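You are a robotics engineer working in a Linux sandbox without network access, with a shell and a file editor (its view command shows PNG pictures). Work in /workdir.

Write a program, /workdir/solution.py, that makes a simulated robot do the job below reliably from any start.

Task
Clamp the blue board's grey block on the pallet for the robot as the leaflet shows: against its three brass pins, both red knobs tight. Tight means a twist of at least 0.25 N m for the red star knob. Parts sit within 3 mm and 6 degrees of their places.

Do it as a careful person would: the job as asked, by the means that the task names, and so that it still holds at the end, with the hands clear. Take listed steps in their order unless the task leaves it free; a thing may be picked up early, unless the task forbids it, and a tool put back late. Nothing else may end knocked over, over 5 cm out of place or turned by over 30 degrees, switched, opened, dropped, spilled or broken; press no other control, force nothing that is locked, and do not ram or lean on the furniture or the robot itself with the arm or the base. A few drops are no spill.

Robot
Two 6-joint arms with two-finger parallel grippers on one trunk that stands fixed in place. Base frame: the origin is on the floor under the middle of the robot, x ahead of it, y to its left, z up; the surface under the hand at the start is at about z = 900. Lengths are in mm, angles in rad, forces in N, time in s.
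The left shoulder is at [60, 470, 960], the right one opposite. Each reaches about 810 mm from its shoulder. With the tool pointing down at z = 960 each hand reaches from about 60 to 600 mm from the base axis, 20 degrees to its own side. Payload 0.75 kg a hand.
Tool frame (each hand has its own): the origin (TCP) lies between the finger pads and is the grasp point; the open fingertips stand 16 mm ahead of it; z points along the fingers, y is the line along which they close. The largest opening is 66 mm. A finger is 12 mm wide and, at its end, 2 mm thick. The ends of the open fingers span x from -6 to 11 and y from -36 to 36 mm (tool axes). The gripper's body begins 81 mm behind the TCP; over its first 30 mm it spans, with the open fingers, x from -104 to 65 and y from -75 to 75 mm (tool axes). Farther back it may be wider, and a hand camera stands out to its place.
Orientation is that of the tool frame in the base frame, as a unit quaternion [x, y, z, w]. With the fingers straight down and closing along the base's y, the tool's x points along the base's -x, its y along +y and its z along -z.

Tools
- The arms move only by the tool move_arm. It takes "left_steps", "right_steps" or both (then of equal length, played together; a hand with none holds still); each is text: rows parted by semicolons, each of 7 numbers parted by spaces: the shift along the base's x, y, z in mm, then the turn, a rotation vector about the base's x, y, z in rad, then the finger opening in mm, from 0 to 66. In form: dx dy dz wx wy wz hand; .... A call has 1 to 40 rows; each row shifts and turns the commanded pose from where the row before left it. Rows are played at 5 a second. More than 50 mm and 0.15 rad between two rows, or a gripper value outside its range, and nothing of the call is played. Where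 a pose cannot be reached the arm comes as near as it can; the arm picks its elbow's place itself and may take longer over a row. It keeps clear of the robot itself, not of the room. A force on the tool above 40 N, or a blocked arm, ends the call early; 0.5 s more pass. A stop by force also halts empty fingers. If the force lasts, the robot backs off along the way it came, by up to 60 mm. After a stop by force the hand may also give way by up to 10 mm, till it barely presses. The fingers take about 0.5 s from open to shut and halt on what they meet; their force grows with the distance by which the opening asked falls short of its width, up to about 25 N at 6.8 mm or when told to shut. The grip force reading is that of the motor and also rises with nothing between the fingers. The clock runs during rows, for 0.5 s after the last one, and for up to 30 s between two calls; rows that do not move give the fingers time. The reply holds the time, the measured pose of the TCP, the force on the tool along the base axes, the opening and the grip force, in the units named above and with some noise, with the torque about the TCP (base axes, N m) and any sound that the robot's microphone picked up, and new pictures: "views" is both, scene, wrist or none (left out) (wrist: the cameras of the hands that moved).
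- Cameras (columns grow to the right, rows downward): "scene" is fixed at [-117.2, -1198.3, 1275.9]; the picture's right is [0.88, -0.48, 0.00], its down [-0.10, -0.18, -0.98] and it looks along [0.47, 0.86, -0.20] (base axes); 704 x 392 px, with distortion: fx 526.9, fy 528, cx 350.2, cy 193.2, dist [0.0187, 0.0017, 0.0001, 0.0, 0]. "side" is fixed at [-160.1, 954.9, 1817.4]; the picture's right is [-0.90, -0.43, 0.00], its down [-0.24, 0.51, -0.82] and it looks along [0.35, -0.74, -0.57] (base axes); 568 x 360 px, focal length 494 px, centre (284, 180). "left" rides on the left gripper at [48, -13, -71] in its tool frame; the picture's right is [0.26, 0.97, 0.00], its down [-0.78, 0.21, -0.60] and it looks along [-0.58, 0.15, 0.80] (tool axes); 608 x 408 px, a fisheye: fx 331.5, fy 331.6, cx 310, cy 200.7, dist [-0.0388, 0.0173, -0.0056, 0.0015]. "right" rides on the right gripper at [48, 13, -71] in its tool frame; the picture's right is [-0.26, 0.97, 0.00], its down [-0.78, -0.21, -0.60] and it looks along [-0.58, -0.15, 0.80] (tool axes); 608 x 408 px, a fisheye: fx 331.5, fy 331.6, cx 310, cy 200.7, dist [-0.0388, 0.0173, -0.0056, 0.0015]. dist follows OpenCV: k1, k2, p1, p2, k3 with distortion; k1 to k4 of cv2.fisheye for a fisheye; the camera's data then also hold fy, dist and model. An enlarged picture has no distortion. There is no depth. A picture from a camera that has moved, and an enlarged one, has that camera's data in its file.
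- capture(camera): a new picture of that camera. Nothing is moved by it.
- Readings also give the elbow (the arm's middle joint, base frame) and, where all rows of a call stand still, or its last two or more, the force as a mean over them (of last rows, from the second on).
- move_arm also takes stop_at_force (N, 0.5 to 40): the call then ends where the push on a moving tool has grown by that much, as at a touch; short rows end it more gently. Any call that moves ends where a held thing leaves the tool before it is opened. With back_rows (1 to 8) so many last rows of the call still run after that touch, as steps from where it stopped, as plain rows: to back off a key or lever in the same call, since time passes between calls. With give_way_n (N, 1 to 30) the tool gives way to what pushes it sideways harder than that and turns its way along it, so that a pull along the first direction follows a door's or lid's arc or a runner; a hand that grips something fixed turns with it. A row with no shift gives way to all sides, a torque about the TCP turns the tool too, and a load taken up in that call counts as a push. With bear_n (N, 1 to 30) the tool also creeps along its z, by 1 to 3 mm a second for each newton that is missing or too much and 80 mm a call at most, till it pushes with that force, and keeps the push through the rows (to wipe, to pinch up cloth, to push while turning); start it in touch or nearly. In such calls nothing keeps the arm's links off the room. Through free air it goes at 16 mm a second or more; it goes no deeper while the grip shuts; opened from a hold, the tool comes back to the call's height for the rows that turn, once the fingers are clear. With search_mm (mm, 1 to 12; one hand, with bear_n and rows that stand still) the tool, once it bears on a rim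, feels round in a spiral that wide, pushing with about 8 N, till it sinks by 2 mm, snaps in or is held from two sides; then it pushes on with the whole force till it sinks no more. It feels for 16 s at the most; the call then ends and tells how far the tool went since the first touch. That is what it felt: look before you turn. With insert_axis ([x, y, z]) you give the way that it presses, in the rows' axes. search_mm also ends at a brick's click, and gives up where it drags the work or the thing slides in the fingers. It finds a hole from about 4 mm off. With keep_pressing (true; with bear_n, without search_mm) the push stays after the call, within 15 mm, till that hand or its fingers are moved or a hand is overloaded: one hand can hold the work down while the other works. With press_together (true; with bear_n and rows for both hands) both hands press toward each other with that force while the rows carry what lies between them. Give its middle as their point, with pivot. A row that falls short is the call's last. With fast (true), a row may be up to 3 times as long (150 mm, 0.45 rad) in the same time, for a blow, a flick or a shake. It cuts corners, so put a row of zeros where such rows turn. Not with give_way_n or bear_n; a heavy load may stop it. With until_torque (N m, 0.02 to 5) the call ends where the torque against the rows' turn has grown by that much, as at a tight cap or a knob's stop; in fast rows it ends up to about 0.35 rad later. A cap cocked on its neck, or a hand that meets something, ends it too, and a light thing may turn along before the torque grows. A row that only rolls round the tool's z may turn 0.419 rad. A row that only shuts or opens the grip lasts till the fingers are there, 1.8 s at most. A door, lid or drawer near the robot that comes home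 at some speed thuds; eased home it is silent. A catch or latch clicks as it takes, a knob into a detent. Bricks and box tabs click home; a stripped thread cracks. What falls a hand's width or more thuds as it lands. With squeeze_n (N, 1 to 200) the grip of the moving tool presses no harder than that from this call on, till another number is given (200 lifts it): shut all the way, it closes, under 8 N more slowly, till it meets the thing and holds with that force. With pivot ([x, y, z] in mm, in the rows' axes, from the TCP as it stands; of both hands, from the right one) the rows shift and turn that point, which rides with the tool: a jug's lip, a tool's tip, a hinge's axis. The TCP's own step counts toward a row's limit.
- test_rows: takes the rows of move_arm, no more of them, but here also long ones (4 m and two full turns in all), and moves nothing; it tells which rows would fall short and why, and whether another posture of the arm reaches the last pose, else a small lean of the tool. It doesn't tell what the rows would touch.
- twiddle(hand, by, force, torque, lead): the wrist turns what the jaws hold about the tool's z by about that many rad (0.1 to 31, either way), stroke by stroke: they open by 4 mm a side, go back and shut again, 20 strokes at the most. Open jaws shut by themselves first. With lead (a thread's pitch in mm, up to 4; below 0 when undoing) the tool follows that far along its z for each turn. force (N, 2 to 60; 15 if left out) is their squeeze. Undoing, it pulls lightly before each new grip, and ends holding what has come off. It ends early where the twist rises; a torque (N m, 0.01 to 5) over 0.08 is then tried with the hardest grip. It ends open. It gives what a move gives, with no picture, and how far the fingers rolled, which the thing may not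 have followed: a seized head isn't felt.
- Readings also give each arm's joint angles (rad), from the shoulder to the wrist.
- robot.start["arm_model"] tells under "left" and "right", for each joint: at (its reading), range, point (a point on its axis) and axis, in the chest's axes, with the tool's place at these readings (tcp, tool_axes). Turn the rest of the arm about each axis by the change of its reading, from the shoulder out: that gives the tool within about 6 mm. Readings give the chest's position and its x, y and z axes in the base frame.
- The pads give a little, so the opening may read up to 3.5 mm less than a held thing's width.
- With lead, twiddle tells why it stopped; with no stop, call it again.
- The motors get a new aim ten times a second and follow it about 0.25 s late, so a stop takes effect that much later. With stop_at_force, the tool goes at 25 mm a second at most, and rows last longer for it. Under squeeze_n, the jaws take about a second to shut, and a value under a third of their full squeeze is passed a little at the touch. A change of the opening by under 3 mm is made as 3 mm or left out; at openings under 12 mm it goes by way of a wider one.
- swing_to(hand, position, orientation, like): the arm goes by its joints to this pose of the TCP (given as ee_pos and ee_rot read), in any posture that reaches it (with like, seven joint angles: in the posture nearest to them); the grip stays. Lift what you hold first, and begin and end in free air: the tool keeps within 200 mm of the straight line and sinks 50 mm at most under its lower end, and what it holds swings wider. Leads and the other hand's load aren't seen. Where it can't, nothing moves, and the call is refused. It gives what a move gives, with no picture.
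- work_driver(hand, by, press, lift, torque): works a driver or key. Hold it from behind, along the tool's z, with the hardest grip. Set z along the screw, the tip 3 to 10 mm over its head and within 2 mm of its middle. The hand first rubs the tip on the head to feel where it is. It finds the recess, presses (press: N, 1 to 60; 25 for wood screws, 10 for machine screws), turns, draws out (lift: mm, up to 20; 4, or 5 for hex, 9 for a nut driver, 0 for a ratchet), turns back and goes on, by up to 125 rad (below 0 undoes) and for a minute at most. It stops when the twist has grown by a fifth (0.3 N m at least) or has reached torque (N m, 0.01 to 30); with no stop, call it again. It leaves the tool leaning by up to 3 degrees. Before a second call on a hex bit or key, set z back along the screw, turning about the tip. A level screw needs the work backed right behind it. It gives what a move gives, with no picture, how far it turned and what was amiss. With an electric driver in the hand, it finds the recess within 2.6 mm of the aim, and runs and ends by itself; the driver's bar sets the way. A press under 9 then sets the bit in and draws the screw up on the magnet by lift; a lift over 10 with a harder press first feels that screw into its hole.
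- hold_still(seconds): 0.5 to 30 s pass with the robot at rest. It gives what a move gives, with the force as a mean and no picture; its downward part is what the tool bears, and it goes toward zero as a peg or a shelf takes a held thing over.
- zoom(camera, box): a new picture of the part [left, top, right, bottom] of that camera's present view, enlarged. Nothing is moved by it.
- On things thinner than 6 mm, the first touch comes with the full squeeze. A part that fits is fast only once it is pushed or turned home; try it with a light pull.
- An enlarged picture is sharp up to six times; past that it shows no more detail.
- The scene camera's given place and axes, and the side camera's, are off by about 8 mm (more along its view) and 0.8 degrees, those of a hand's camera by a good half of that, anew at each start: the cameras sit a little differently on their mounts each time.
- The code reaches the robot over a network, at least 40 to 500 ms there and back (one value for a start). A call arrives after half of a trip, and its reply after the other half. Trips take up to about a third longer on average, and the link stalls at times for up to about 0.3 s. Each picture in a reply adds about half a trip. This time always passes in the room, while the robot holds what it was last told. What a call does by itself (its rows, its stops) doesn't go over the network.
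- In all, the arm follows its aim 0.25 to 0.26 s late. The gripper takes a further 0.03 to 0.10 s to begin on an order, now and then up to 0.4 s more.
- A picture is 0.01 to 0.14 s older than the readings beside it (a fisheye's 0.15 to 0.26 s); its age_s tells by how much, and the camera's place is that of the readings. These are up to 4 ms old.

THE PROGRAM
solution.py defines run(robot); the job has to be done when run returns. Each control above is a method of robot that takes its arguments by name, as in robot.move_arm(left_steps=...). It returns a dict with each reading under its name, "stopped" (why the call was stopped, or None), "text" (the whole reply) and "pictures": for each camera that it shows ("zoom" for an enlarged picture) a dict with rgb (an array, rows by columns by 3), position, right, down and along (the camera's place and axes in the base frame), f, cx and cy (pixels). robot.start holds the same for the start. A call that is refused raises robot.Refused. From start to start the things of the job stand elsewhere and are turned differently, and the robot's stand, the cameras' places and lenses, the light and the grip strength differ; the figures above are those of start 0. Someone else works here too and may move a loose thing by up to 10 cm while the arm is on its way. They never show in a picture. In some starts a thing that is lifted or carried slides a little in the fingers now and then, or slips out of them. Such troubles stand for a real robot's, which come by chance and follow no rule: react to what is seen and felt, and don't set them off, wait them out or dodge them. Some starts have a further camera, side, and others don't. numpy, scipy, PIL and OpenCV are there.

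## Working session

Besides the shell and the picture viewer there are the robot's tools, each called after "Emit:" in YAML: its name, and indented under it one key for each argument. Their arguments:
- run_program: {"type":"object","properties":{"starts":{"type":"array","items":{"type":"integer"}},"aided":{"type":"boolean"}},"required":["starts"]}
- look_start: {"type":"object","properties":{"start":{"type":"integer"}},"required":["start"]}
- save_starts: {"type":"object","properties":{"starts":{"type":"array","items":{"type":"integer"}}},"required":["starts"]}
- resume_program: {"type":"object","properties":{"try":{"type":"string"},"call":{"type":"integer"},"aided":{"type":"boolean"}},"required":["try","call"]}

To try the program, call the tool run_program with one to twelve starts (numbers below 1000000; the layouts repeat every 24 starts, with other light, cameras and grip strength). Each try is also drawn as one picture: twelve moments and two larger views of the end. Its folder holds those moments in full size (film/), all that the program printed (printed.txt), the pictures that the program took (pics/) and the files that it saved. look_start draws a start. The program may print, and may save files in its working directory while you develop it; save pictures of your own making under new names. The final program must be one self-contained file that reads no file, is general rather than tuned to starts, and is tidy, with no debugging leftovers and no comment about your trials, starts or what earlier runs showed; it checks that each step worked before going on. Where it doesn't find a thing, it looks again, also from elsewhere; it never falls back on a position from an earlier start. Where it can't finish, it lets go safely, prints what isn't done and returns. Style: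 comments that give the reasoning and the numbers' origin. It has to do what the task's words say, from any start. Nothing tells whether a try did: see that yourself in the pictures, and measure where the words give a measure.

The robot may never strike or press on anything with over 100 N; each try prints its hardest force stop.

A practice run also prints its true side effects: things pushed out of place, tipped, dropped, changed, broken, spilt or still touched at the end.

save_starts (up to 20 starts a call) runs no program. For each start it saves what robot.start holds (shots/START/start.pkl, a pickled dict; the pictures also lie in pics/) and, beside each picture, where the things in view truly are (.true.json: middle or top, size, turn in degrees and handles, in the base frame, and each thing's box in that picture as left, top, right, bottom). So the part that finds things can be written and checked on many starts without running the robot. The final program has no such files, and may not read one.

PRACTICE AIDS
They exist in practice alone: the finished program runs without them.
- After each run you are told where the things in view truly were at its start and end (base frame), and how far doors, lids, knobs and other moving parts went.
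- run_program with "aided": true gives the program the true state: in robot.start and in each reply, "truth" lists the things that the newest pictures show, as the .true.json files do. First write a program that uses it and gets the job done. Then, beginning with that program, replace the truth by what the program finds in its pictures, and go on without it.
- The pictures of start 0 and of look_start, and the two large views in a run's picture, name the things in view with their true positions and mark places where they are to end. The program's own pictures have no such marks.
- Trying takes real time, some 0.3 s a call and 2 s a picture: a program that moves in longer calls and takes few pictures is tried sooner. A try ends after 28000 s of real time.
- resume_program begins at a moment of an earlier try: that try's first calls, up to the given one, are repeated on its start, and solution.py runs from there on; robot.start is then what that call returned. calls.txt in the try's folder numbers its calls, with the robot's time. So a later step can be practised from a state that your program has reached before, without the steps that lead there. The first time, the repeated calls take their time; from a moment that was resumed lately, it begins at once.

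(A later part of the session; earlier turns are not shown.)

```bash
cd /workdir; cat src/10_geometry.py src/20_shapes.py src/25_things.py
```

```text
from collections import namedtuple
from contextlib import suppress
from copy import copy
from functools import cached_property, lru_cache

import cv2
import numpy as np
from scipy.spatial.transform import Rotation

# ---------------------------------------------------------------- geometry
# Lengths are in mm, angles in rad, poses are 4 x 4 matrices (or stacks of them).

DEG = np.pi / 180
EX, EY, EZ = np.eye(3)
norm = np.linalg.norm


class Setback(Exception):
    """A step did not work; the caller looks again and retries."""


class Blocked(Setback):
    """A hand did not get to where it was sent."""


def unit(v):
    return v / (norm(v, axis=-1, keepdims=True) + 1e-12)


def pose(R=np.eye(3), p=(0, 0, 0)):
    R, p = np.asarray(R, float), np.asarray(p, float)
    T = np.zeros(np.broadcast_shapes(R.shape[:-2], p.shape[:-1]) + (4, 4))
    T[..., :3, :3], T[..., :3, 3], T[..., 3, 3] = R, p, 1
    return T


def shift(x=0, y=0, z=0):
    return pose(p=np.stack(np.broadcast_arrays(x, y, z), -1))


def rot(vector):
    return Rotation.from_rotvec(vector).as_matrix()


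def rotvec(R):
    return Rotation.from_matrix(R).as_rotvec()


def turn(axis, angle):
    return pose(rot(np.multiply.outer(angle, axis)))


def inv(T):
    Rt = np.swapaxes(T[..., :3, :3], -1, -2)
    return pose(Rt, -(Rt @ T[..., :3, 3:])[..., 0])


def apply(T, points):
    """Points under one pose, or (n, 3) points under each pose of a stack."""
    p = T[:3, 3] if T.ndim == 2 else T[:, None, :3, 3]
    return np.asarray(points, float) @ np.swapaxes(T[..., :3, :3], -1, -2) + p


def nudge(T, twist):
    """T shifted by twist[:3] and turned about its own origin by twist[3:], in outer axes."""
    return pose(rot(twist[..., 3:]) @ T[:3, :3], T[:3, 3] + twist[..., :3])


def gap(A, B):
    """The twist for which nudge(A, twist) is B."""
    return np.r_[B[:3, 3] - A[:3, 3], rotvec(B[:3, :3] @ A[:3, :3].T)]


def spread(sigmas, R=np.eye(3)):
    """Covariance of a twist with these standard deviations along the axes R."""
    M = np.kron(np.eye(2), R) * np.asarray(sigmas, float)
    return M @ M.T


def yaw_of(v):
    return np.arctan2(v[..., 1], v[..., 0])


def wrap(angle):
    return (angle + np.pi) % (2 * np.pi) - np.pi
# ---------------------------------------------------------------- shapes
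# One description of each thing serves to find its edges in a picture, to tell
# what it hides and to keep the hand clear of it. An edge sample is a row of
# 12: place, tangent, outward direction and tint. The tint is the mix of R, G
# and B that is stronger inside the edge than outside; ANY takes any contrast.

ANY = np.zeros(3)
DARK = -np.ones(3) / 3
YELLOW = np.array([0.5, 0.5, -1])
BLUE = np.array([-1.0, 0, 1])
RED = np.array([1, -0.5, -0.5])


def line(a, b, outward, tint, step):
    a, b = np.asarray(a, float), np.asarray(b, float)
    n = max(1, int(norm(b - a) / step + 0.4))
    along = (np.arange(n)[:, None] + 0.5) / n
    return np.hstack([a + along * (b - a), np.tile(np.r_[unit(b - a), outward, tint], (n, 1))])


def loop(corners, tint, step=4):
    """Edge samples round a level outline that runs anticlockwise."""
    return np.vstack([line(a, b, unit(np.cross(b - a, EZ)), tint, step)
                      for a, b in zip(corners, np.roll(corners, -1, 0))])


def circle(r, z, x=0, y=0, n=24):
    """A polygon whose sides straddle the circle."""
    a = np.arange(n) * 2 * np.pi / n
    r = 2 * r / (1 + np.cos(np.pi / n))
    return np.c_[x + r * np.cos(a), y + r * np.sin(a), np.full(n, z)]


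def oblong(x0, x1, y0, y1, z):
    return np.array([[x0, y0, z], [x1, y0, z], [x1, y1, z], [x0, y1, z]], float)


class Solid:
    """A convex solid between a lower and an upper outline."""

    def __init__(self, low, high, tint=ANY, step=4):
        n = len(low)
        sides = unit(np.cross(np.roll(low, -1, 0) - low, high - low))
        self.corners = np.vstack([low, high])
        self.normals = np.vstack([sides, -EZ, EZ])
        self.offsets = np.r_[(sides * low).sum(1), -low[0, 2], high[0, 2]]
        samples, faces = [], []
        for i in range(n):
            j = (i + 1) % n
            for a, b, pair in ((low[i], low[j], [i, n]), (high[i], high[j], [i, n + 1]),
                               (low[j], high[j], [i, j])):
                samples.append(line(a, b, self.normals[pair].sum(0), tint, step))
                faces += [pair] * len(samples[-1])
        self.samples, self.faces = np.vstack(samples), np.array(faces)
        # The seams between the facets of a round thing show only as its outline.
        self.sharp = self.normals[self.faces].prod(1).sum(1) < 0.9

    def outline_above(self, z):
        """The solid, showing no edges but its outline above z."""
        above = self.samples[:, 2] > z
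        self.samples, self.faces, self.sharp = self.samples[above], self.faces[above], False
        return self

    def rims(self):
        """The solid, showing no edges but the level ones."""
        level = np.abs(self.samples[:, 5]) < 0.5
        self.samples, self.faces, self.sharp = self.samples[level], self.faces[level], self.sharp[level]
        return self

    def edges(self, eye):
        facing = (self.normals @ eye > self.offsets)[self.faces].sum(1)
        inner = self.samples[(facing == 2) & self.sharp]
        inner[:, 9:] = ANY
        return np.vstack([self.samples[facing == 1], inner])

    def hides(self, eye, points, grow):
        room = self.offsets + grow - self.normals @ eye
        rate = (points - eye) @ self.normals.T
        t = room / np.where(np.abs(rate) < 1e-9, 1e-9, rate)
        enter = np.where(rate < 0, t, 0).max(1, initial=0)
        return enter < np.where(rate >= 0, t, 1).min(1, initial=1)

    def skin(self):
        """Points on the faces, about 9 mm apart."""
        axes = [np.linspace(a, b, int((b - a) / 9) + 2)
                for a, b in zip(self.corners.min(0), self.corners.max(0))]
        grid = np.stack(np.meshgrid(*axes), -1).reshape(-1, 3)
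        return grid[np.abs(self.distance(grid) + 2) < 2.01]

    def distance(self, points):
        """Distance from the surface, negative inside; too small rather than too large."""
        return (points @ self.normals.T - self.offsets).max(-1)


def box(x0, x1, y0, y1, z0, z1, tint=ANY, step=4):
    return Solid(oblong(x0, x1, y0, y1, z0), oblong(x0, x1, y0, y1, z1), tint, step)


def rod(r, z0, z1, tint=ANY, x=0, y=0, step=2.5):
    return Solid(circle(r, z0, x, y), circle(r, z1, x, y), tint, step)


class Shape:
    """Solids, and marks (holes, paint) on their level faces.

    If other solids give the edges (drawn), slack tells how deep inside these may lie.
    """

    def __init__(self, name, solids, marks=(), drawn=None, slack=0.2):
        self.name, self.solids, self.marks, self.slack = name, solids, list(marks), slack
        self.drawn = solids if drawn is None else drawn
        self.corners = np.vstack([s.corners for s in solids])

    @cached_property
    def points(self):
        """Points all over the surface, closer together than a stud is thick."""
        points = np.vstack([self.corners] + [s.samples[:, :3] for s in self.solids]
                           + [s.skin() for s in self.solids])
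        return points[np.unique(np.round(points / 8), axis=0, return_index=True)[1]]

    def edges(self, eye):
        """The edge samples that an eye at this point of the shape's frame sees."""
        samples = np.vstack([s.edges(eye) for s in self.drawn] + self.marks)
        return samples[~self.hides(eye, samples[:, :3], -self.slack)]

    def hides(self, eye, points, grow):
        return np.any([s.hides(eye, points, grow) for s in self.solids], 0)

    def distance(self, points):
        return np.min([s.distance(points) for s in self.solids], 0)
# ---------------------------------------------------------------- the things
# The program works in the pallet's frame: origin in the middle of its top, x away
# from the robot, y to the left. Sizes are those of the kit, measured in close-ups.

BENCH, BOARD_TOP = -24.0, -4.2  # the pallet is 24 thick, the board 20
PIN_HOLES = [(0, 44.4), (25.4, 22), (25.4, -22)]
PILLAR_HOLES = [(0, 102), (0, -102)]
STUDS = [(0, 66), (0, -66)]
STUD_TOP = 85.0
BOARD_HOLES = [(-60, 25), (-60, 75), (-60, 125), (60, 60), (60, 120)]

STUD_RODS = [rod(4.7, 0, STUD_TOP, DARK, x, y, 5) for x, y in STUDS]
PALLET = Shape(
    "pallet", [box(-65, 65, -125, 125, BENCH, 0)] + STUD_RODS, drawn=STUD_RODS,
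    marks=[loop(oblong(-62, -48, -125, 125, 0), YELLOW, 6),
           loop(oblong(-65, 65, -125, 125, 0), ANY, 12)]
    + [loop(circle(6.05, 0, x, y, 16), DARK) for x, y in PIN_HOLES + PILLAR_HOLES]
    + [loop(circle(4.75, 0, x, y, 16), DARK) for x in (-36, 36) for y in (-110, 110)])
SLAB = box(-95, 95, -150, 150, -20, 0, BLUE, 6)
BOARD = Shape(
    "board", [SLAB] + [box(-80, 18, y - 3, y + 3, 0, 7) for y in (-111, -65)], drawn=[SLAB],
    marks=[loop(circle(5.5, -0.55, x, y, 16), DARK) for x, y in BOARD_HOLES], slack=0.8)


def lathe(tint, *profile):
    """The solids of a round thing, from pairs of radius and height, bottom up."""
    return [Solid(circle(*a), circle(*b), tint, 2.5)
            for a, b in zip(profile, profile[1:]) if b[1] > a[1]]


def strap_outline(z):
    return np.c_[[-48, 26, 44, 44, 26, -48], [-13, -13, -7, 7, 13, 13], np.full(6, float(z))]


def star_outline(z):
    angles = (60 * np.arange(6)[:, None] + [-5.7, 5.7, 16.6, 43.4]).ravel() * DEG
    radii = np.tile([16.6, 16.6, 20, 20], 6)
    return np.c_[radii * np.cos(angles), radii * np.sin(angles), np.full(24, z)]


class Loose(Shape):
    """A thing that may lie anywhere, any way up.

    turns: how many turns about z leave it alike; flips: whether it is alike upside down.
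    colour: a tint, and the least share of it that the thing shows in any light.
    """

    def __init__(self, name, solids, turns, flips, colour=(ANY, 0), **more):
        super().__init__(name, solids, **more)
        self.colour, self.round, self.foot = colour, turns > 6, -self.corners[:, 2].min()
        self.twins = turn(EZ, 2 * np.pi * np.arange(turns) / turns)
        if flips:
            self.twins = np.vstack([self.twins, self.twins @ turn(EX, np.pi)])


class Kind(Loose):
    """A kind of part. In its own frame it stands upright and is gripped along y.

    weight: in N. width: between the fingers. holds: x, z and cost of the places to grip it.
    goals: its places on the pallet. entry: how far it sinks there after the first touch.
    """

    def __init__(self, name, solids, weight, width, holds, goals, entry, **more):
        super().__init__(name, solids, **more)
        self.weight, self.width, self.goals, self.entry = weight, width, goals, entry
        # The fingertips, 16 mm ahead of the TCP and 2.5 mm aside, should reach well past the hold.
        grips = [(shift(x, 0, z) @ turn(EY, np.pi + lean * DEG) @ shift(-2.5, 0, past - 16),
                  cost + shallow)
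                 for x, z, cost in holds for past, shallow in ((9, 0), (4.5, 0.6))
                 for lean in np.arange(-75, 76, 7.5)]
        self.grips, self.grip_costs = (np.array(column) for column in zip(*grips))


PIN = Kind(
    "pin", lathe(ANY, (4, -26), (4.8, -25), (4.8, -12), (8, -12), (8, 10.5), (6.9, 12)),
    weight=0.5, width=16, holds=[(0, 4, 0)], turns=24, flips=False, colour=(YELLOW, 0.07),
    goals=[shift(x, y, 12) for x, y in PIN_HOLES], entry=14)
BLOCK = Kind(
    "block", [box(-36, 36, -17, 17, -32, 32)],
    weight=4.2, width=34, holds=[(0, 12, 0), (0, 22, 0.3), (12, 22, 1), (-12, 22, 1)], turns=2, flips=True,
    goals=[shift(0.4, 0.4, 32) @ turn(EZ, np.pi / 2)], entry=0)
PILLAR = Kind(
    "pillar", lathe(ANY, (4, -43), (4.8, -42), (4.8, -32), (11, -32),
                    (11, 32), (4.8, 32), (4.8, 42), (4, 43)),
    weight=2, width=22, holds=[(0, 18, 0), (0, 5, 0.2)], turns=24, flips=True,
    goals=[shift(x, y, 32) for x, y in PILLAR_HOLES], entry=11)
STRAP = Kind(
    "strap", [Solid(strap_outline(-6), strap_outline(6), ANY, 3)],
    marks=[loop(circle(6.55, z, x, 0, 16), ANY) for x in (0, -36) for z in (-6, 6)],
    weight=2, width=26, holds=[(-3, 1, 0), (-3, 4, 0.2), (-18, 2, 0.5), (12, 2, 0.5), (20, 2, 1.5)],
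    turns=1, flips=True, colour=(DARK, -0.76),
    goals=[shift(x, y, 70) @ turn(EZ, -np.sign(y) * np.pi / 2) for x, y in STUDS], entry=21)
KNOB = Kind(
    "knob", [rod(20, -8, 8), rod(10.5, -22, -8)],
    drawn=[Solid(star_outline(-8), star_outline(8), RED, 3).rims(), rod(10.5, -22, -8)], slack=3.8,
    weight=0.3, width=39, holds=[(0, 1, 0)], turns=6, flips=False, colour=(RED, 0.3),
    goals=[shift(x, y, 98) for x, y in STUDS], entry=9)
KINDS = [PIN, BLOCK, PILLAR, STRAP, KNOB]  # in the leaflet's order

# Things that are only kept clear of: the wrench's red grip, the swarf tin, and the room
# behind the pallet, where the leaflet leans back.
HANDLE = Loose("handle", [rod(10.7, -55, 55, RED)], 24, True, (RED, 0.3))
TIN = Loose("tin", [Solid(circle(41, -25), circle(45, 25), step=6)], 24, True)
BEHIND = Shape("behind", [Solid(oblong(108, 390, -260, 200, BENCH), oblong(215, 390, -260, 200, 250),
                                step=200)])
# Until the parts are found, the hands stay higher than any of them stands.
UNSEEN = Shape("unseen", [box(-500, 800, -900, 900, BENCH, 100, step=900)])


def hand_shape(opening, sight=False):
    """The gripper in the tool frame; for sight, only what its own camera sees."""
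    def section(side, x0, x1, inner, outer, z):
        return oblong(x0, x1, *sorted(side * (opening / 2 + y) for y in (inner, outer)), z)

    solids = []
    for side in (1, -1):
        solids += [Solid(section(side, -21.9, 19.1, 5.5, 26.6, -40),
                         section(side, -2.25, 7.75, 0.05, 1.7, 16.1), DARK, 2.5),
                   Solid(section(side, -29, 28, 7, 28, -78), section(side, -29, 28, 5.5, 28, -40))]
    if sight:
        return Shape("fingers", solids, drawn=[tip.outline_above(-24) for tip in solids[::2]])
    # The fingers' rail, the camera, the housing opposite it, and the motor with the wrist.
    return Shape("hand", solids + [box(*size, step=10) for size in (
        (-44, 32, -78, 78, -107, -76), (28, 68, -30, 30, -98, -66),
        (-120, -40, -26, 26, -140, -91), (-47, 34, -40, 40, -235, -100))])


@lru_cache(None)
def hand_points(*openings):
    """Points on the gripper at each of those openings, without those that lie inside it."""
    hands = map(hand_shape, openings)
    return np.unique(np.vstack([hand.points[hand.distance(hand.points) > -4.1] for hand in hands]), axis=0)
```

```bash
cd /workdir; cat src/40_arm.py src/60_plan.py
```

```text
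# ---------------------------------------------------------------- the arms

SHOULDER = np.eye(6)[1]


class Arm:
    """One arm: its kinematics, its moves and its camera."""

    STICK = 0.012  # half the shoulder's dead band: about 7 mm at the hand
    STIFFNESS = 1000 * np.array([80, 230, 240, 11, 56, 10])  # N mm per rad: a push against the lag

    def __init__(self, robot, name, calibration):
        self.robot, self.name, self.calibration = robot, name, calibration
        self.side = 1 if name == "left" else -1
        start = robot.start
        model = start["arm_model"][name]
        shoulder, elbow, wrist = np.array(model["point"])[[1, 3, 5]]
        self.upper, self.fore = norm(elbow - shoulder), norm(wrist - elbow)
        self.hand_length = norm(np.array(model["tcp"]) - wrist)
        self.chest = shift(*start["chest position"])
        self.shoulder = apply(self.chest, shoulder)
        # Angles here are those of the straight lines from joint to joint; the upper arm is cranked.
        crank = np.arctan2(60, 300)
        self.limits = np.array(model["range"])[[0, 1, 3, 4, 5, 6]] + [0.1, -0.1]
        self.limits[1:3] += [[crank], [-crank]]
        # A straight elbow or wrist is singular, and the forearm is kept from rolling over.
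        self.limits[2, 0], self.limits[4, 0], self.limits[3] = 0.45, 0.18, (-1.9, 1.9)
        self.lens = start["pictures"][name]
        self.note(start)
        axes = np.array([self.lens[k] for k in ("right", "down", "along")]).T
        self.mount = inv(self.read) @ pose(rot(rotvec(axes)), self.lens["position"])
        self.aim, self.opening, self.lead = self.posture, 66, 0.0
        self.load = None  # the part in the hand
        # Which directions (tangents, in steps of 0.05) are off the picture or behind a finger.
        tangents = np.moveaxis(np.mgrid[-20:21, -20:21], 0, -1).reshape(-1, 2) / 20
        far = apply(self.mount, 300 * np.c_[tangents, np.ones(len(tangents))])
        self.blind = (hand_shape(66, True).hides(self.mount[:3, 3], far, 4)
                      | (np.abs(tangents) > [0.67, 0.57]).any(1)).reshape(41, 41)

    def note(self, reply):
        def value(key):
            return np.array(reply[f"{self.name}_{key}"], float)

        TRACE["now"] = reply["t"]  #DBG
        self.read = pose(Rotation.from_quat(value("ee_rot")).as_matrix(), value("ee_pos"))
        self.force, self.torque = value("force"), value("ft_torque")
        self.width = float(np.clip(value("gripper_width"), 0, 66))
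        self.stopped = reply["stopped"]
        self.reply = reply  #DBG

    def forward(self, q):
        """The tool pose as it is read, for joint angles (or a stack of them)."""
        q = np.moveaxis(q, -1, 0)
        return (shift(*self.shoulder) @ turn(EZ, q[0]) @ turn(EY, q[1]) @ shift(z=self.upper)
                @ turn(EY, q[2]) @ shift(z=self.fore) @ turn(EZ, q[3]) @ turn(EY, q[4])
                @ turn(EZ, q[5]) @ shift(z=self.hand_length))

    def joints(self, T):
        """Elbow-up joint angles for read poses; out of reach, the elbow comes out straight."""
        wrist = T[..., :3, 3] - self.hand_length * T[..., :3, 2] - self.shoulder
        bend = np.arccos(np.clip(((wrist ** 2).sum(-1) - self.upper ** 2 - self.fore ** 2)
                                 / (2 * self.upper * self.fore), -1, 1))
        lean = (np.arctan2(norm(wrist[..., :2], axis=-1), wrist[..., 2])
                - np.arctan2(self.fore * np.sin(bend), self.upper + self.fore * np.cos(bend)))
        W = turn(EY, -lean - bend) @ turn(EZ, -yaw_of(wrist)) @ T
        return np.stack([yaw_of(wrist), lean, bend, np.arctan2(W[..., 1, 2], W[..., 0, 2]),
                         np.arccos(np.clip(W[..., 2, 2], -1, 1)),
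                         np.arctan2(W[..., 2, 1], -W[..., 2, 0])], -1)

    def slack(self, q):
        """How far the joints are from their limits."""
        return np.minimum(q - self.limits[:, 0], self.limits[:, 1] - q).min(-1)

    def tool_at(self, q, state=None):
        """Where the tool truly is, in the pallet's frame, when the joints read q."""
        base, offsets, _ = self.calibration.errors(self, state)
        return base @ self.forward(q + offsets)

    def solve(self, T):
        """The joint readings at which the tool truly is at T."""
        base, offsets, _ = self.calibration.errors(self)
        return self.joints(inv(base) @ T) - offsets

    @property
    def posture(self):
        return self.joints(self.read)

    @property
    def tool(self):
        return self.tool_at(self.posture)

    @property
    def foot(self):
        return apply(self.calibration.errors(self)[0], self.shoulder)

    @property
    def push(self):
        """The upward force on the tool. Friction shows mostly along the arm; that share is left out."""
        line = apply(self.read, -self.hand_length * EZ) - self.shoulder
        return self.force[2] - line[2] * (self.force[:2] @ line[:2]) / (line[:2] @ line[:2])

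    @property
    def lag(self):
        """How far the joints hang behind their aims, friction's share aside."""
        lag = self.aim - self.posture
        lag[1] = max(lag[1] - self.lead, -0.055)  # beyond that, its motor has no more to give
        return lag

    def moment(self, q, weight):
        """Gravity's moment at the shoulder in N m. Its motor lifts up to 12 and holds over 13."""
        elbow = self.upper * np.sin(q[..., 1])
        wrist = elbow + self.fore * np.sin(q[..., 1] + q[..., 2])
        tool = norm(self.forward(q)[..., :2, 3] - self.shoulder[:2], axis=-1)
        return (8 * elbow + 9.6 * wrist + (4.2 + weight) * tool) / 1000

    def rates(self, frame):
        """For each joint, the twist that it gives to a frame that rides with the hand."""
        here = self.tool @ frame
        return np.array([gap(here, T @ frame) for T in self.tool_at(self.posture + 1e-4 * np.eye(6))]) / 1e-4

    def camera(self, q, state=None):
        return self.tool_at(q, state) @ self.calibration.errors(self, state)[2]

    def raised(self, q, height):
        """Postures that much higher: straight up while the arm reaches, then by the shoulder."""
        T = self.forward(q)
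        wrist = T[..., :3, 3] - self.hand_length * T[..., :3, 2] - self.shoulder
        out = norm(wrist[..., :2], axis=-1)
        ceiling = np.sqrt(np.maximum((0.972 * (self.upper + self.fore)) ** 2 - out ** 2, 0))
        straight = np.clip(ceiling - wrist[..., 2], 0, height)
        q = self.joints(shift(z=straight) @ T)
        q[..., 1] -= (height - straight) / out
        return q

    def carried(self):
        return [(self.load.kind, self.tool @ self.load.held)] if self.load else []

    def outline(self):
        """Points on the hand and its load, in the tool frame."""
        points = hand_points(round(max(self.width, self.opening)))
        if self.load:
            points = np.vstack([points, apply(self.load.held, self.load.kind.points)])
        return points

    def drive(self, aims, rest=0, **options):
        """Aim the joints at these angles, one set a row, and rest for some rows; tell whether all were played."""
        poses, steps = self.forward(np.vstack([self.aim, *aims])), []
        for twist in map(gap, poses, poses[1:]):
            parts = int(max(norm(twist[:3]) / 49, norm(twist[3:]) / 0.149)) + 1  # a row's limits
            steps += [twist / parts] * parts
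        rows = [" ".join(f"{value:.5f}" for value in (*step, self.opening))
                for step in [*steps, *np.zeros((rest, 6))]]
        for first in range(0, len(rows), 40):
            text = ";".join(rows[first:first + 40])
            self.note(self.robot.move_arm(**{f"{self.name}_steps": text}, **options))
            if self.stopped:
                say("STOPPED", self.name, self.stopped)  #DBG
                break
        # After a stop, the robot aims at where it is.
        self.aim = self.posture if self.stopped else [self.aim, *aims][-1]
        keep("play", arm=self.name, path=aims, aim=self.aim, steps=steps, q=self.posture, force=self.force, torque=self.torque, width=self.width, load=self.load and self.load.kind.name, text=self.reply["text"] if "ound" in self.reply["text"] else "")  #DBG
        return not self.stopped

    def play(self, postures=(), rest=0, **options):
        """Go through postures, one a row, with the lag that the joints have now.

        Friction holds the shoulder until its aim is STICK ahead, so its aim leads by that much.
        """
        path, leads = np.vstack([self.posture, *postures]), [self.lead]
        for change in np.diff(path[:, 1]):
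            moves = abs(change) > 1e-9
            leads.append(moves * np.clip(leads[-1] + 8 * change, -self.STICK, self.STICK))
        aims = path + self.lag + np.outer(leads, SHOULDER)
        aims[:, 2] = np.maximum(aims[:, 2], 0.3)
        played = self.drive(aims[1:], rest, **options)
        self.lead = played * np.clip(leads[-1] + (path[-1] - self.posture)[1], -self.STICK, self.STICK)
        return played

    def bear(self, frame, force, lag):
        """Put a force on what a riding frame touches; lag is that of the joints in free air.

        The arm is 15 times stiffer lengthwise than crosswise, so a plain step into
        the work would also shove it sideways, and the pallet slides at about 10 N.
        """
        strain = self.rates(frame)[:, :3] @ force / self.STIFFNESS
        self.drive(np.linspace(self.aim, self.posture + lag + strain, 4)[1:], rest=1)
        self.lead = 0.0

    def follow(self, postures, pace=30, rest=0, **options):
        """Pass through postures at up to pace mm (or 0.004 rad for each mm) a row."""
        postures = np.vstack([self.posture, postures])
        poses = self.forward(postures)
        legs = np.array([*map(gap, poses, poses[1:])])
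        legs = np.maximum(norm(legs[:, :3], axis=1), 250 * norm(legs[:, 3:], axis=1))
        way = np.r_[0, np.cumsum(legs + 1e-6)]
        # The first and the last row are half as long as the rest, to start and end gently.
        rows = np.ones(int(way[-1] / pace) + 2)
        rows[[0, -1]] = 0.5
        marks = np.cumsum(rows) * way[-1] / rows.sum()
        return self.play(np.array([np.interp(marks, way, q) for q in postures.T]).T, rest, **options)

    def sweep(self, start, end, n=25):
        """Postures that take the wrist along a straight line while its joints turn evenly."""
        path = np.linspace(start, end, n)
        wrists = (self.forward(path[[0, -1]]) @ shift(z=-self.hand_length))[:, :3, 3]
        path[:, :3] = self.joints(pose(p=np.linspace(*wrists, n) + self.hand_length * EZ))[:, :3]
        return path

    def travel(self, goal, terrain):
        """Go to a posture: up, over what stands in the way, and down."""
        path, points = self.sweep(self.posture, goal), self.outline()
        heights = np.zeros(len(path))
        for _ in range(30):
            # A moving hand strays some 5 mm sideways and sags by up to 15 mm.
            lack = 22 - terrain.headroom(self.tool_at(self.raised(path, heights)), points, 12)[0]
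            if lack.max() < 1:
                break
            heights += np.clip(lack, 0, 15)
        else:
            raise Setback("no clear way for the hand")
        # No dips between two obstacles.
        level = self.forward(path)[:, 2, 3]
        crest = np.where(heights > 0, level + heights, 0)
        crest = np.minimum(np.maximum.accumulate(crest), np.maximum.accumulate(crest[::-1])[::-1])
        heights = np.maximum(heights, crest - level)
        up, down = (self.raised(np.tile(path[i], (5, 1)), np.linspace(0, heights[i], 5))
                    for i in (0, -1))
        route = np.vstack([up, self.raised(path, heights), down[::-1]])
        if not self.follow(route, 22 if self.load else 32, rest=2):
            raise Blocked(f"the {self.name} arm was stopped on its way: {self.stopped}")

    def jog(self, frame, twists, tilt=2 * DEG):
        """Move a frame that rides with the hand by small twists, each counted from where it is now.

        The sticky shoulder sits out what the other joints can do at the price of that much tilt.
        """
        q, twists = self.posture, np.atleast_2d(twists)
        here, J = self.tool @ frame, self.rates(frame)
        J[1], weights = 0, np.array([1, 1, 1, 25, 25, 25])
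        changes = (twists * weights) @ np.linalg.pinv(J * weights)
        if norm((changes @ J - twists)[-1, 3:]) > tilt:
            changes = self.solve(nudge(here, twists) @ inv(frame)) - q
        if not self.play(q + changes):
            raise Blocked(f"the {self.name} arm was stopped: {self.stopped}")

    def sink(self, T, frame, drop, gain=0.65, tilt=1.2 * DEG):
        """Lower a frame that rides with the hand toward T, steering it to the line above T."""
        now, q = self.tool @ frame, self.solve(T @ inv(frame))
        height = now[2, 3] - T[2, 3]
        here, there = (self.tool_at(self.raised(q, h)) @ frame for h in (height, height - drop))
        self.jog(frame, gain * gap(now, here) + gap(here, there), tilt)
        error = gap(T, self.tool @ frame)
        say("      sink", float(drop), error * [1, 1, 1, 57, 57, 57], self.push, self.force, self.lead * 1000)  #DBG
        return error

    def reach(self, T, frame=np.eye(4), sideways=1.0, vertical=2.0):
        """Bring a frame to T by the readings: over it first, then down."""
        error, free, lag = gap(T, self.tool @ frame), self.push, self.lag
        for _ in range(16):
            aside = norm(error[:2])
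            if aside < sideways and abs(error[2]) < vertical and norm(error[3:]) < 2 * DEG:
                return
            wait = error[2] > 0 and aside > 2 + 0.06 * error[2]
            error = self.sink(T, frame, 0 if wait else np.clip(0.65 * error[2], -20, 22), tilt=0.6 * DEG)
            if self.push > free + 10:
                self.bear(frame, np.zeros(3), lag)
                break
        if norm(error[:3]) > 2 * vertical:
            raise Blocked(f"the {self.name} hand met something on its way down")

    def fingers(self, opening):
        self.opening = opening
        self.play(rest=2)

    def rise(self, height):
        """Go straight up. A new load or a push takes up part of the way, so the readings decide."""
        start = self.posture
        for _ in range(4):
            done = self.read[2, 3] - self.forward(start)[2, 3]
            if done < height - 4:
                steps = np.linspace(done, height, 5)[1:]
                self.follow(self.raised(np.tile(start, (4, 1)), steps), 12, rest=1)
        return done

    def picture(self, centre=(0, 0), half=0.75):
        """An enlarged picture of a square of the view, given in tangents off the lens's axis."""
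        corners = np.add(centre, half * np.array([[-1, -1], [1, -1], [-1, 1], [1, 1]]))
        if self.lens.get("model") == "fisheye":
            off = norm(corners, axis=1, keepdims=True) + 1e-9
            corners = corners * np.arctan(off) / off
        u, v = (self.lens["f"] * corners + [self.lens["cx"], self.lens["cy"]]).T
        rows, columns = self.lens["rgb"].shape[:2]
        left, top = np.clip([u[::2].max(), v[:2].max()], 0, [columns - 60, rows - 60])
        right, bottom = np.clip([u[1::2].min(), v[2:].min()], [left + 60, top + 60], [columns, rows])
        window = [int(round(edge)) for edge in (left, top, right, bottom)]
        return self.robot.zoom(camera=self.name, box=window)["pictures"]["zoom"]


class Calibration:
    """A Kalman filter for where the board stands and for what the arms' readings get wrong.

    The state: the board's x, y and yaw; then for each arm its base (a twist), six
    joint offsets and the camera's seat on the hand (a twist).
    """

    def __init__(self):
        self.reset()

    def reset(self):
        self.state = np.zeros(39)
        # The task gives some mm and up to 6 degrees for the hand, 5 mm and half a degree
        # for its camera. Where the robot stands is unknown but common to both arms.
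        arm = [6, 6, 6, 0.005, 0.005, 0.005, 0.015, 0.015, 0.015, 0.05, 0.05, 0.07,
               5, 5, 5, 0.008, 0.008, 0.008]
        self.cov = np.diag(np.square([40, 40, 0.25] + arm + arm))
        for i, sigma in ((3, 300), (4, 300), (5, 15), (8, 0.3)):
            self.cov[np.ix_([i, i + 18], [i, i + 18])] += sigma ** 2
        self.state[[5, 23]] = BENCH - 900

    @staticmethod
    def span(arm):
        return np.arange(18) + (3 if arm.side > 0 else 21)

    def errors(self, arm, state=None):
        x = (self.state if state is None else state)[self.span(arm)]
        return nudge(arm.chest, x[:6]) @ inv(arm.chest), x[6:12], nudge(arm.mount, x[12:])

    def board(self, state=None):
        x = self.state if state is None else state
        return shift(x[0], x[1], BOARD_TOP) @ turn(EZ, x[2])

    def centred_on(self, T, arms):
        """The state if T were the origin."""
        state, board = self.state.copy(), inv(T) @ self.board()
        state[:3] = *board[:2, 3], yaw_of(board[:, 0])
        for arm in arms:
            state[self.span(arm)[:6]] = gap(arm.chest, inv(T) @ self.errors(arm)[0] @ arm.chest)
        return state

    def unsettle(self, fixture, arms, size):
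        """The pallet and the board lie loose: allow for one having slid by about size mm."""
        for twist in size * np.diag([1, 1, 0, 0, 0, 0.007])[[0, 1, 5]]:
            change = (self.centred_on(nudge(np.eye(4), twist), arms) - self.state
                      if fixture is PALLET else np.r_[twist[[0, 1, 5]], np.zeros(36)])
            self.cov = self.cov + np.outer(change, change)

    def loosen(self, arm, sigma):
        """Play and sag shift the joints a little with each change of posture or load."""
        joints = self.span(arm)[6:12]
        self.cov[joints, joints] += (sigma * np.array([1, 1, 1, 2, 2, 2])) ** 2

    def expect(self, relation):
        """For a pose that depends on the state: its value, Jacobian and covariance."""
        T = relation(self.state)
        J = np.array([gap(T, relation(self.state + d)) for d in 1e-4 * np.eye(39)]).T / 1e-4
        return T, J, J @ self.cov @ J.T

    def learn(self, relation, T, prior, posterior):
        """Take in that a fit found that pose to be T, narrowing its covariance as given."""
        expected, J, own = self.expect(relation)
        gain = self.cov @ J.T @ np.linalg.inv(prior)
        step = np.zeros(39)
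        for _ in range(4):
            step = gain @ (gap(relation(self.state + step), T) + J @ step)
        self.state = self.state + step
        self.cov = self.cov - gain @ (prior - posterior) @ gain.T
        # A large correction is itself in doubt.
        self.cov = (self.cov + self.cov.T) / 2 + np.diag((0.15 * step) ** 2)
# ---------------------------------------------------------------- choosing grips

# A place to put a part. entry: how far it sinks there after the first touch.
# goal: which of its kind's goals that is, or None for a rest on the way.
Place = namedtuple("Place", "T entry goal")
# grip: the tool's pose in the part's frame. cost: of the whole way that this move begins.
Move = namedtuple("Move", "cost part arm grip opening place")
MOVE_COST = 3.0  # one more pick and place is as bad as leaning the hand by 55 degrees at both ends
FIRST_TURN = 45 * DEG  # a knob is turned this far onto its thread before it is let go


def rate_poses(arm, kind, tools, terrain, lift, margin):
    """The cost of each tool pose (inf if it is impossible) and the opening that fits there.

    Plans are made with a margin, so that they still hold when the grip comes out a little off.
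    """
    costs, openings, strain = np.full(len(tools), np.inf), np.zeros(len(tools)), np.zeros(len(tools))
    lean, roll = np.arccos(np.clip(-tools[:, 2, 2], -1, 1)), np.abs(tools[:, 2, 1])
    # The hand comes straight down, so its fingers have to close about level.
    picks = np.flatnonzero((lean < (84 - 6 * margin) * DEG) & (roll < min(roll.min() + 0.3, 0.6)))
    q = arm.solve(tools[picks])
    bends = np.array([q[:, 2], arm.solve(shift(z=lift) @ tools[picks])[:, 2], q[:, 4] + 0.3])
    # With a nearly straight elbow or wrist the arm moves jerkily; far out it is too weak for the block.
    strain[picks] = (12 * (np.maximum(0.8 - bends, 0) ** 2).sum(0)
                     + 24 * np.maximum(arm.moment(q, kind.weight) - 11.4, 0) ** 2)
    picks = picks[arm.slack(q) > 0.06 * margin]
    for spare, cost in ((12, 0), (6, 0.8)):
        points = hand_points(kind.width, kind.width + spare)
        tight, near, wide = terrain.headroom(tools[picks], points, 1 + margin, 5, 10) < 1.5 * margin - 1
        cost = np.where(tight, np.inf, cost + near + 0.4 * wide)
        better = cost < costs[picks]
        costs[picks[better]], openings[picks[better]] = cost[better], kind.width + spare
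        picks = picks[near]
    return costs + (lean / (45 * DEG)) ** 2 + 4 * roll + strain, openings


def rate_place(arm, kind, place, grips, terrain, margin=1):
    """The cost and the opening for each grip of a part at a place."""
    turns = np.linspace(0, -FIRST_TURN, 3 if kind is KNOB and place.goal is not None else 1)
    rated = np.array([rate_poses(arm, kind, T @ grips, terrain, place.entry + 8, margin)
                      for T in place.T @ turn(EZ, turns)])
    return rated[:, 0].max(0), rated[:, 1].min(0)


class Station:
    """A place of a part, with the cheapest twin of each grip for each arm."""

    def __init__(self, arms, kind, place, terrain):
        grips = (kind.twins[:, None] @ kind.grips).reshape(-1, 4, 4)
        rated = np.array([rate_place(arm, kind, place, grips, terrain) for arm in arms])
        costs, self.openings = rated.swapaxes(0, 1).reshape(2, len(arms), len(kind.twins), -1)
        self.place, self.costs, self.twins = place, costs.min(1), costs.argmin(1)


def rests(scene, kind, terrain):
    """Free places to put a part down for a new grip or for the other arm."""
    if kind.round:
        return [Place(T, kind.entry, None) for T in scene.holes(kind) if terrain.height(T[:3, 3], 12) < 1]
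    board, places = scene.calibration.board(), []
    # On the board, or on the bench before the pallet, no nearer its edge than the board lies.
    front = apply(board, SLAB.corners)[:, 0].min()
    for T, half in ((board, (70, 125)), (shift(front + 45, 0, BENCH), (5, 125))):
        x, y, yaw = np.random.default_rng(0).uniform(-1, 1, (3, 400))
        poses = T @ shift(x * half[0], y * half[1], kind.foot) @ turn(EZ, np.pi * yaw)
        under = apply(poses, kind.points)
        flat = (terrain.height(under) > T[2, 3] - 1) & (terrain.height(under, 10) < T[2, 3] + 1)
        places += [Place(spot, 0, None) for spot in poses[flat.all(1)][:30]]
    return places


def plan(scene, part, ends, variety):
    """The first move on the cheapest way of a part to one of those places; its cost may be inf.

    variety scatters the grips' costs, so that a way that has failed is not tried for ever.
    """
    kind, terrain = part.kind, scene.terrain(part)
    grip_costs = kind.grip_costs + variety * scene.random.random((2, len(kind.grips)))
    here = Place(part.T, kind.entry * kind.round, None)
    stations = [Station(scene.arms, kind, place, terrain) for place in [here, *ends]]

    def cheapest():
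        costs = np.array([station.costs for station in stations])
        legs = (costs[:, None] + costs + grip_costs).min((2, 3)) + MOVE_COST
        to_go = np.full(len(stations), np.inf)
        to_go[1:1 + len(ends)] = 0
        for _ in range(2):
            to_go = np.minimum(to_go, (legs + to_go).min(1))
        return stations[np.argmin(legs[0] + to_go)], (legs[0] + to_go).min()

    start, (end, cost) = stations[0], cheapest()
    if cost > 2 * MOVE_COST + start.costs.min() + min(station.costs.min() for station in stations[1:]):
        stations += [Station(scene.arms, kind, place, terrain) for place in rests(scene, kind, terrain)]
        end, cost = cheapest()
    say("plan", kind.name, part.T[:3, 3], "->", end.place.T[:3, 3], end.place.goal, "cost", cost, len(stations))  #DBG
    arm, grip = np.unravel_index(np.argmin(start.costs + end.costs + grip_costs), start.costs.shape)
    twin = start.twins[arm, grip]
    return Move(cost, part, scene.arms[arm], kind.twins[twin] @ kind.grips[grip],
                start.openings[arm, twin, grip], end.place)


def landing(arm, places, terrain):
    """For the load as it sits in the hand: the best of the places, its pose there and the opening."""
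    kind, offers = arm.load.kind, []
    for place in places:
        costs, openings = rate_place(arm, kind, place, kind.twins @ inv(arm.load.held), terrain, 0)
        poses = place.T @ kind.twins
        # Of poses that are about as good, the one that the wrist is nearest to.
        costs += 0.1 * np.abs(arm.solve(poses @ inv(arm.load.held)) - arm.posture).max(1)
        offers += zip(costs, [place] * len(costs), poses, openings)
    cost, *best = min(offers, key=lambda offer: offer[0], default=[np.inf])
    return best if np.isfinite(cost) else None


def widest_swing(scene, knob):
    """The arm and the grip that turn a knob farthest at a stroke, and the yaws it runs between."""
    terrain, yaws, offers = scene.terrain(knob), np.arange(72) * 5 * DEG, []
    for arm in scene.arms:
        for grip in KNOB.grips[KNOB.grip_costs == 0]:
            tools = KNOB.goals[knob.goal] @ turn(EZ, yaws) @ grip
            free = ((arm.slack(arm.solve(shift(z=KNOB.entry) @ tools)) > 0.12)
                    & (terrain.headroom(tools, hand_points(62), 8)[0] > 4))
            ends = np.flatnonzero(~np.tile(free, 2))
            run = np.diff(ends).argmax()
            low, high = (ends[run] + 1) * 5 * DEG, (ends[run + 1] - 1) * 5 * DEG
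            # A leaning hand swings the whole arm about, so it has to earn that.
            offers.append((high - low - 0.8 * np.arccos(-grip[2, 2]), arm, grip, high, low))
    return max(offers, key=lambda offer: offer[0])[1:]
```

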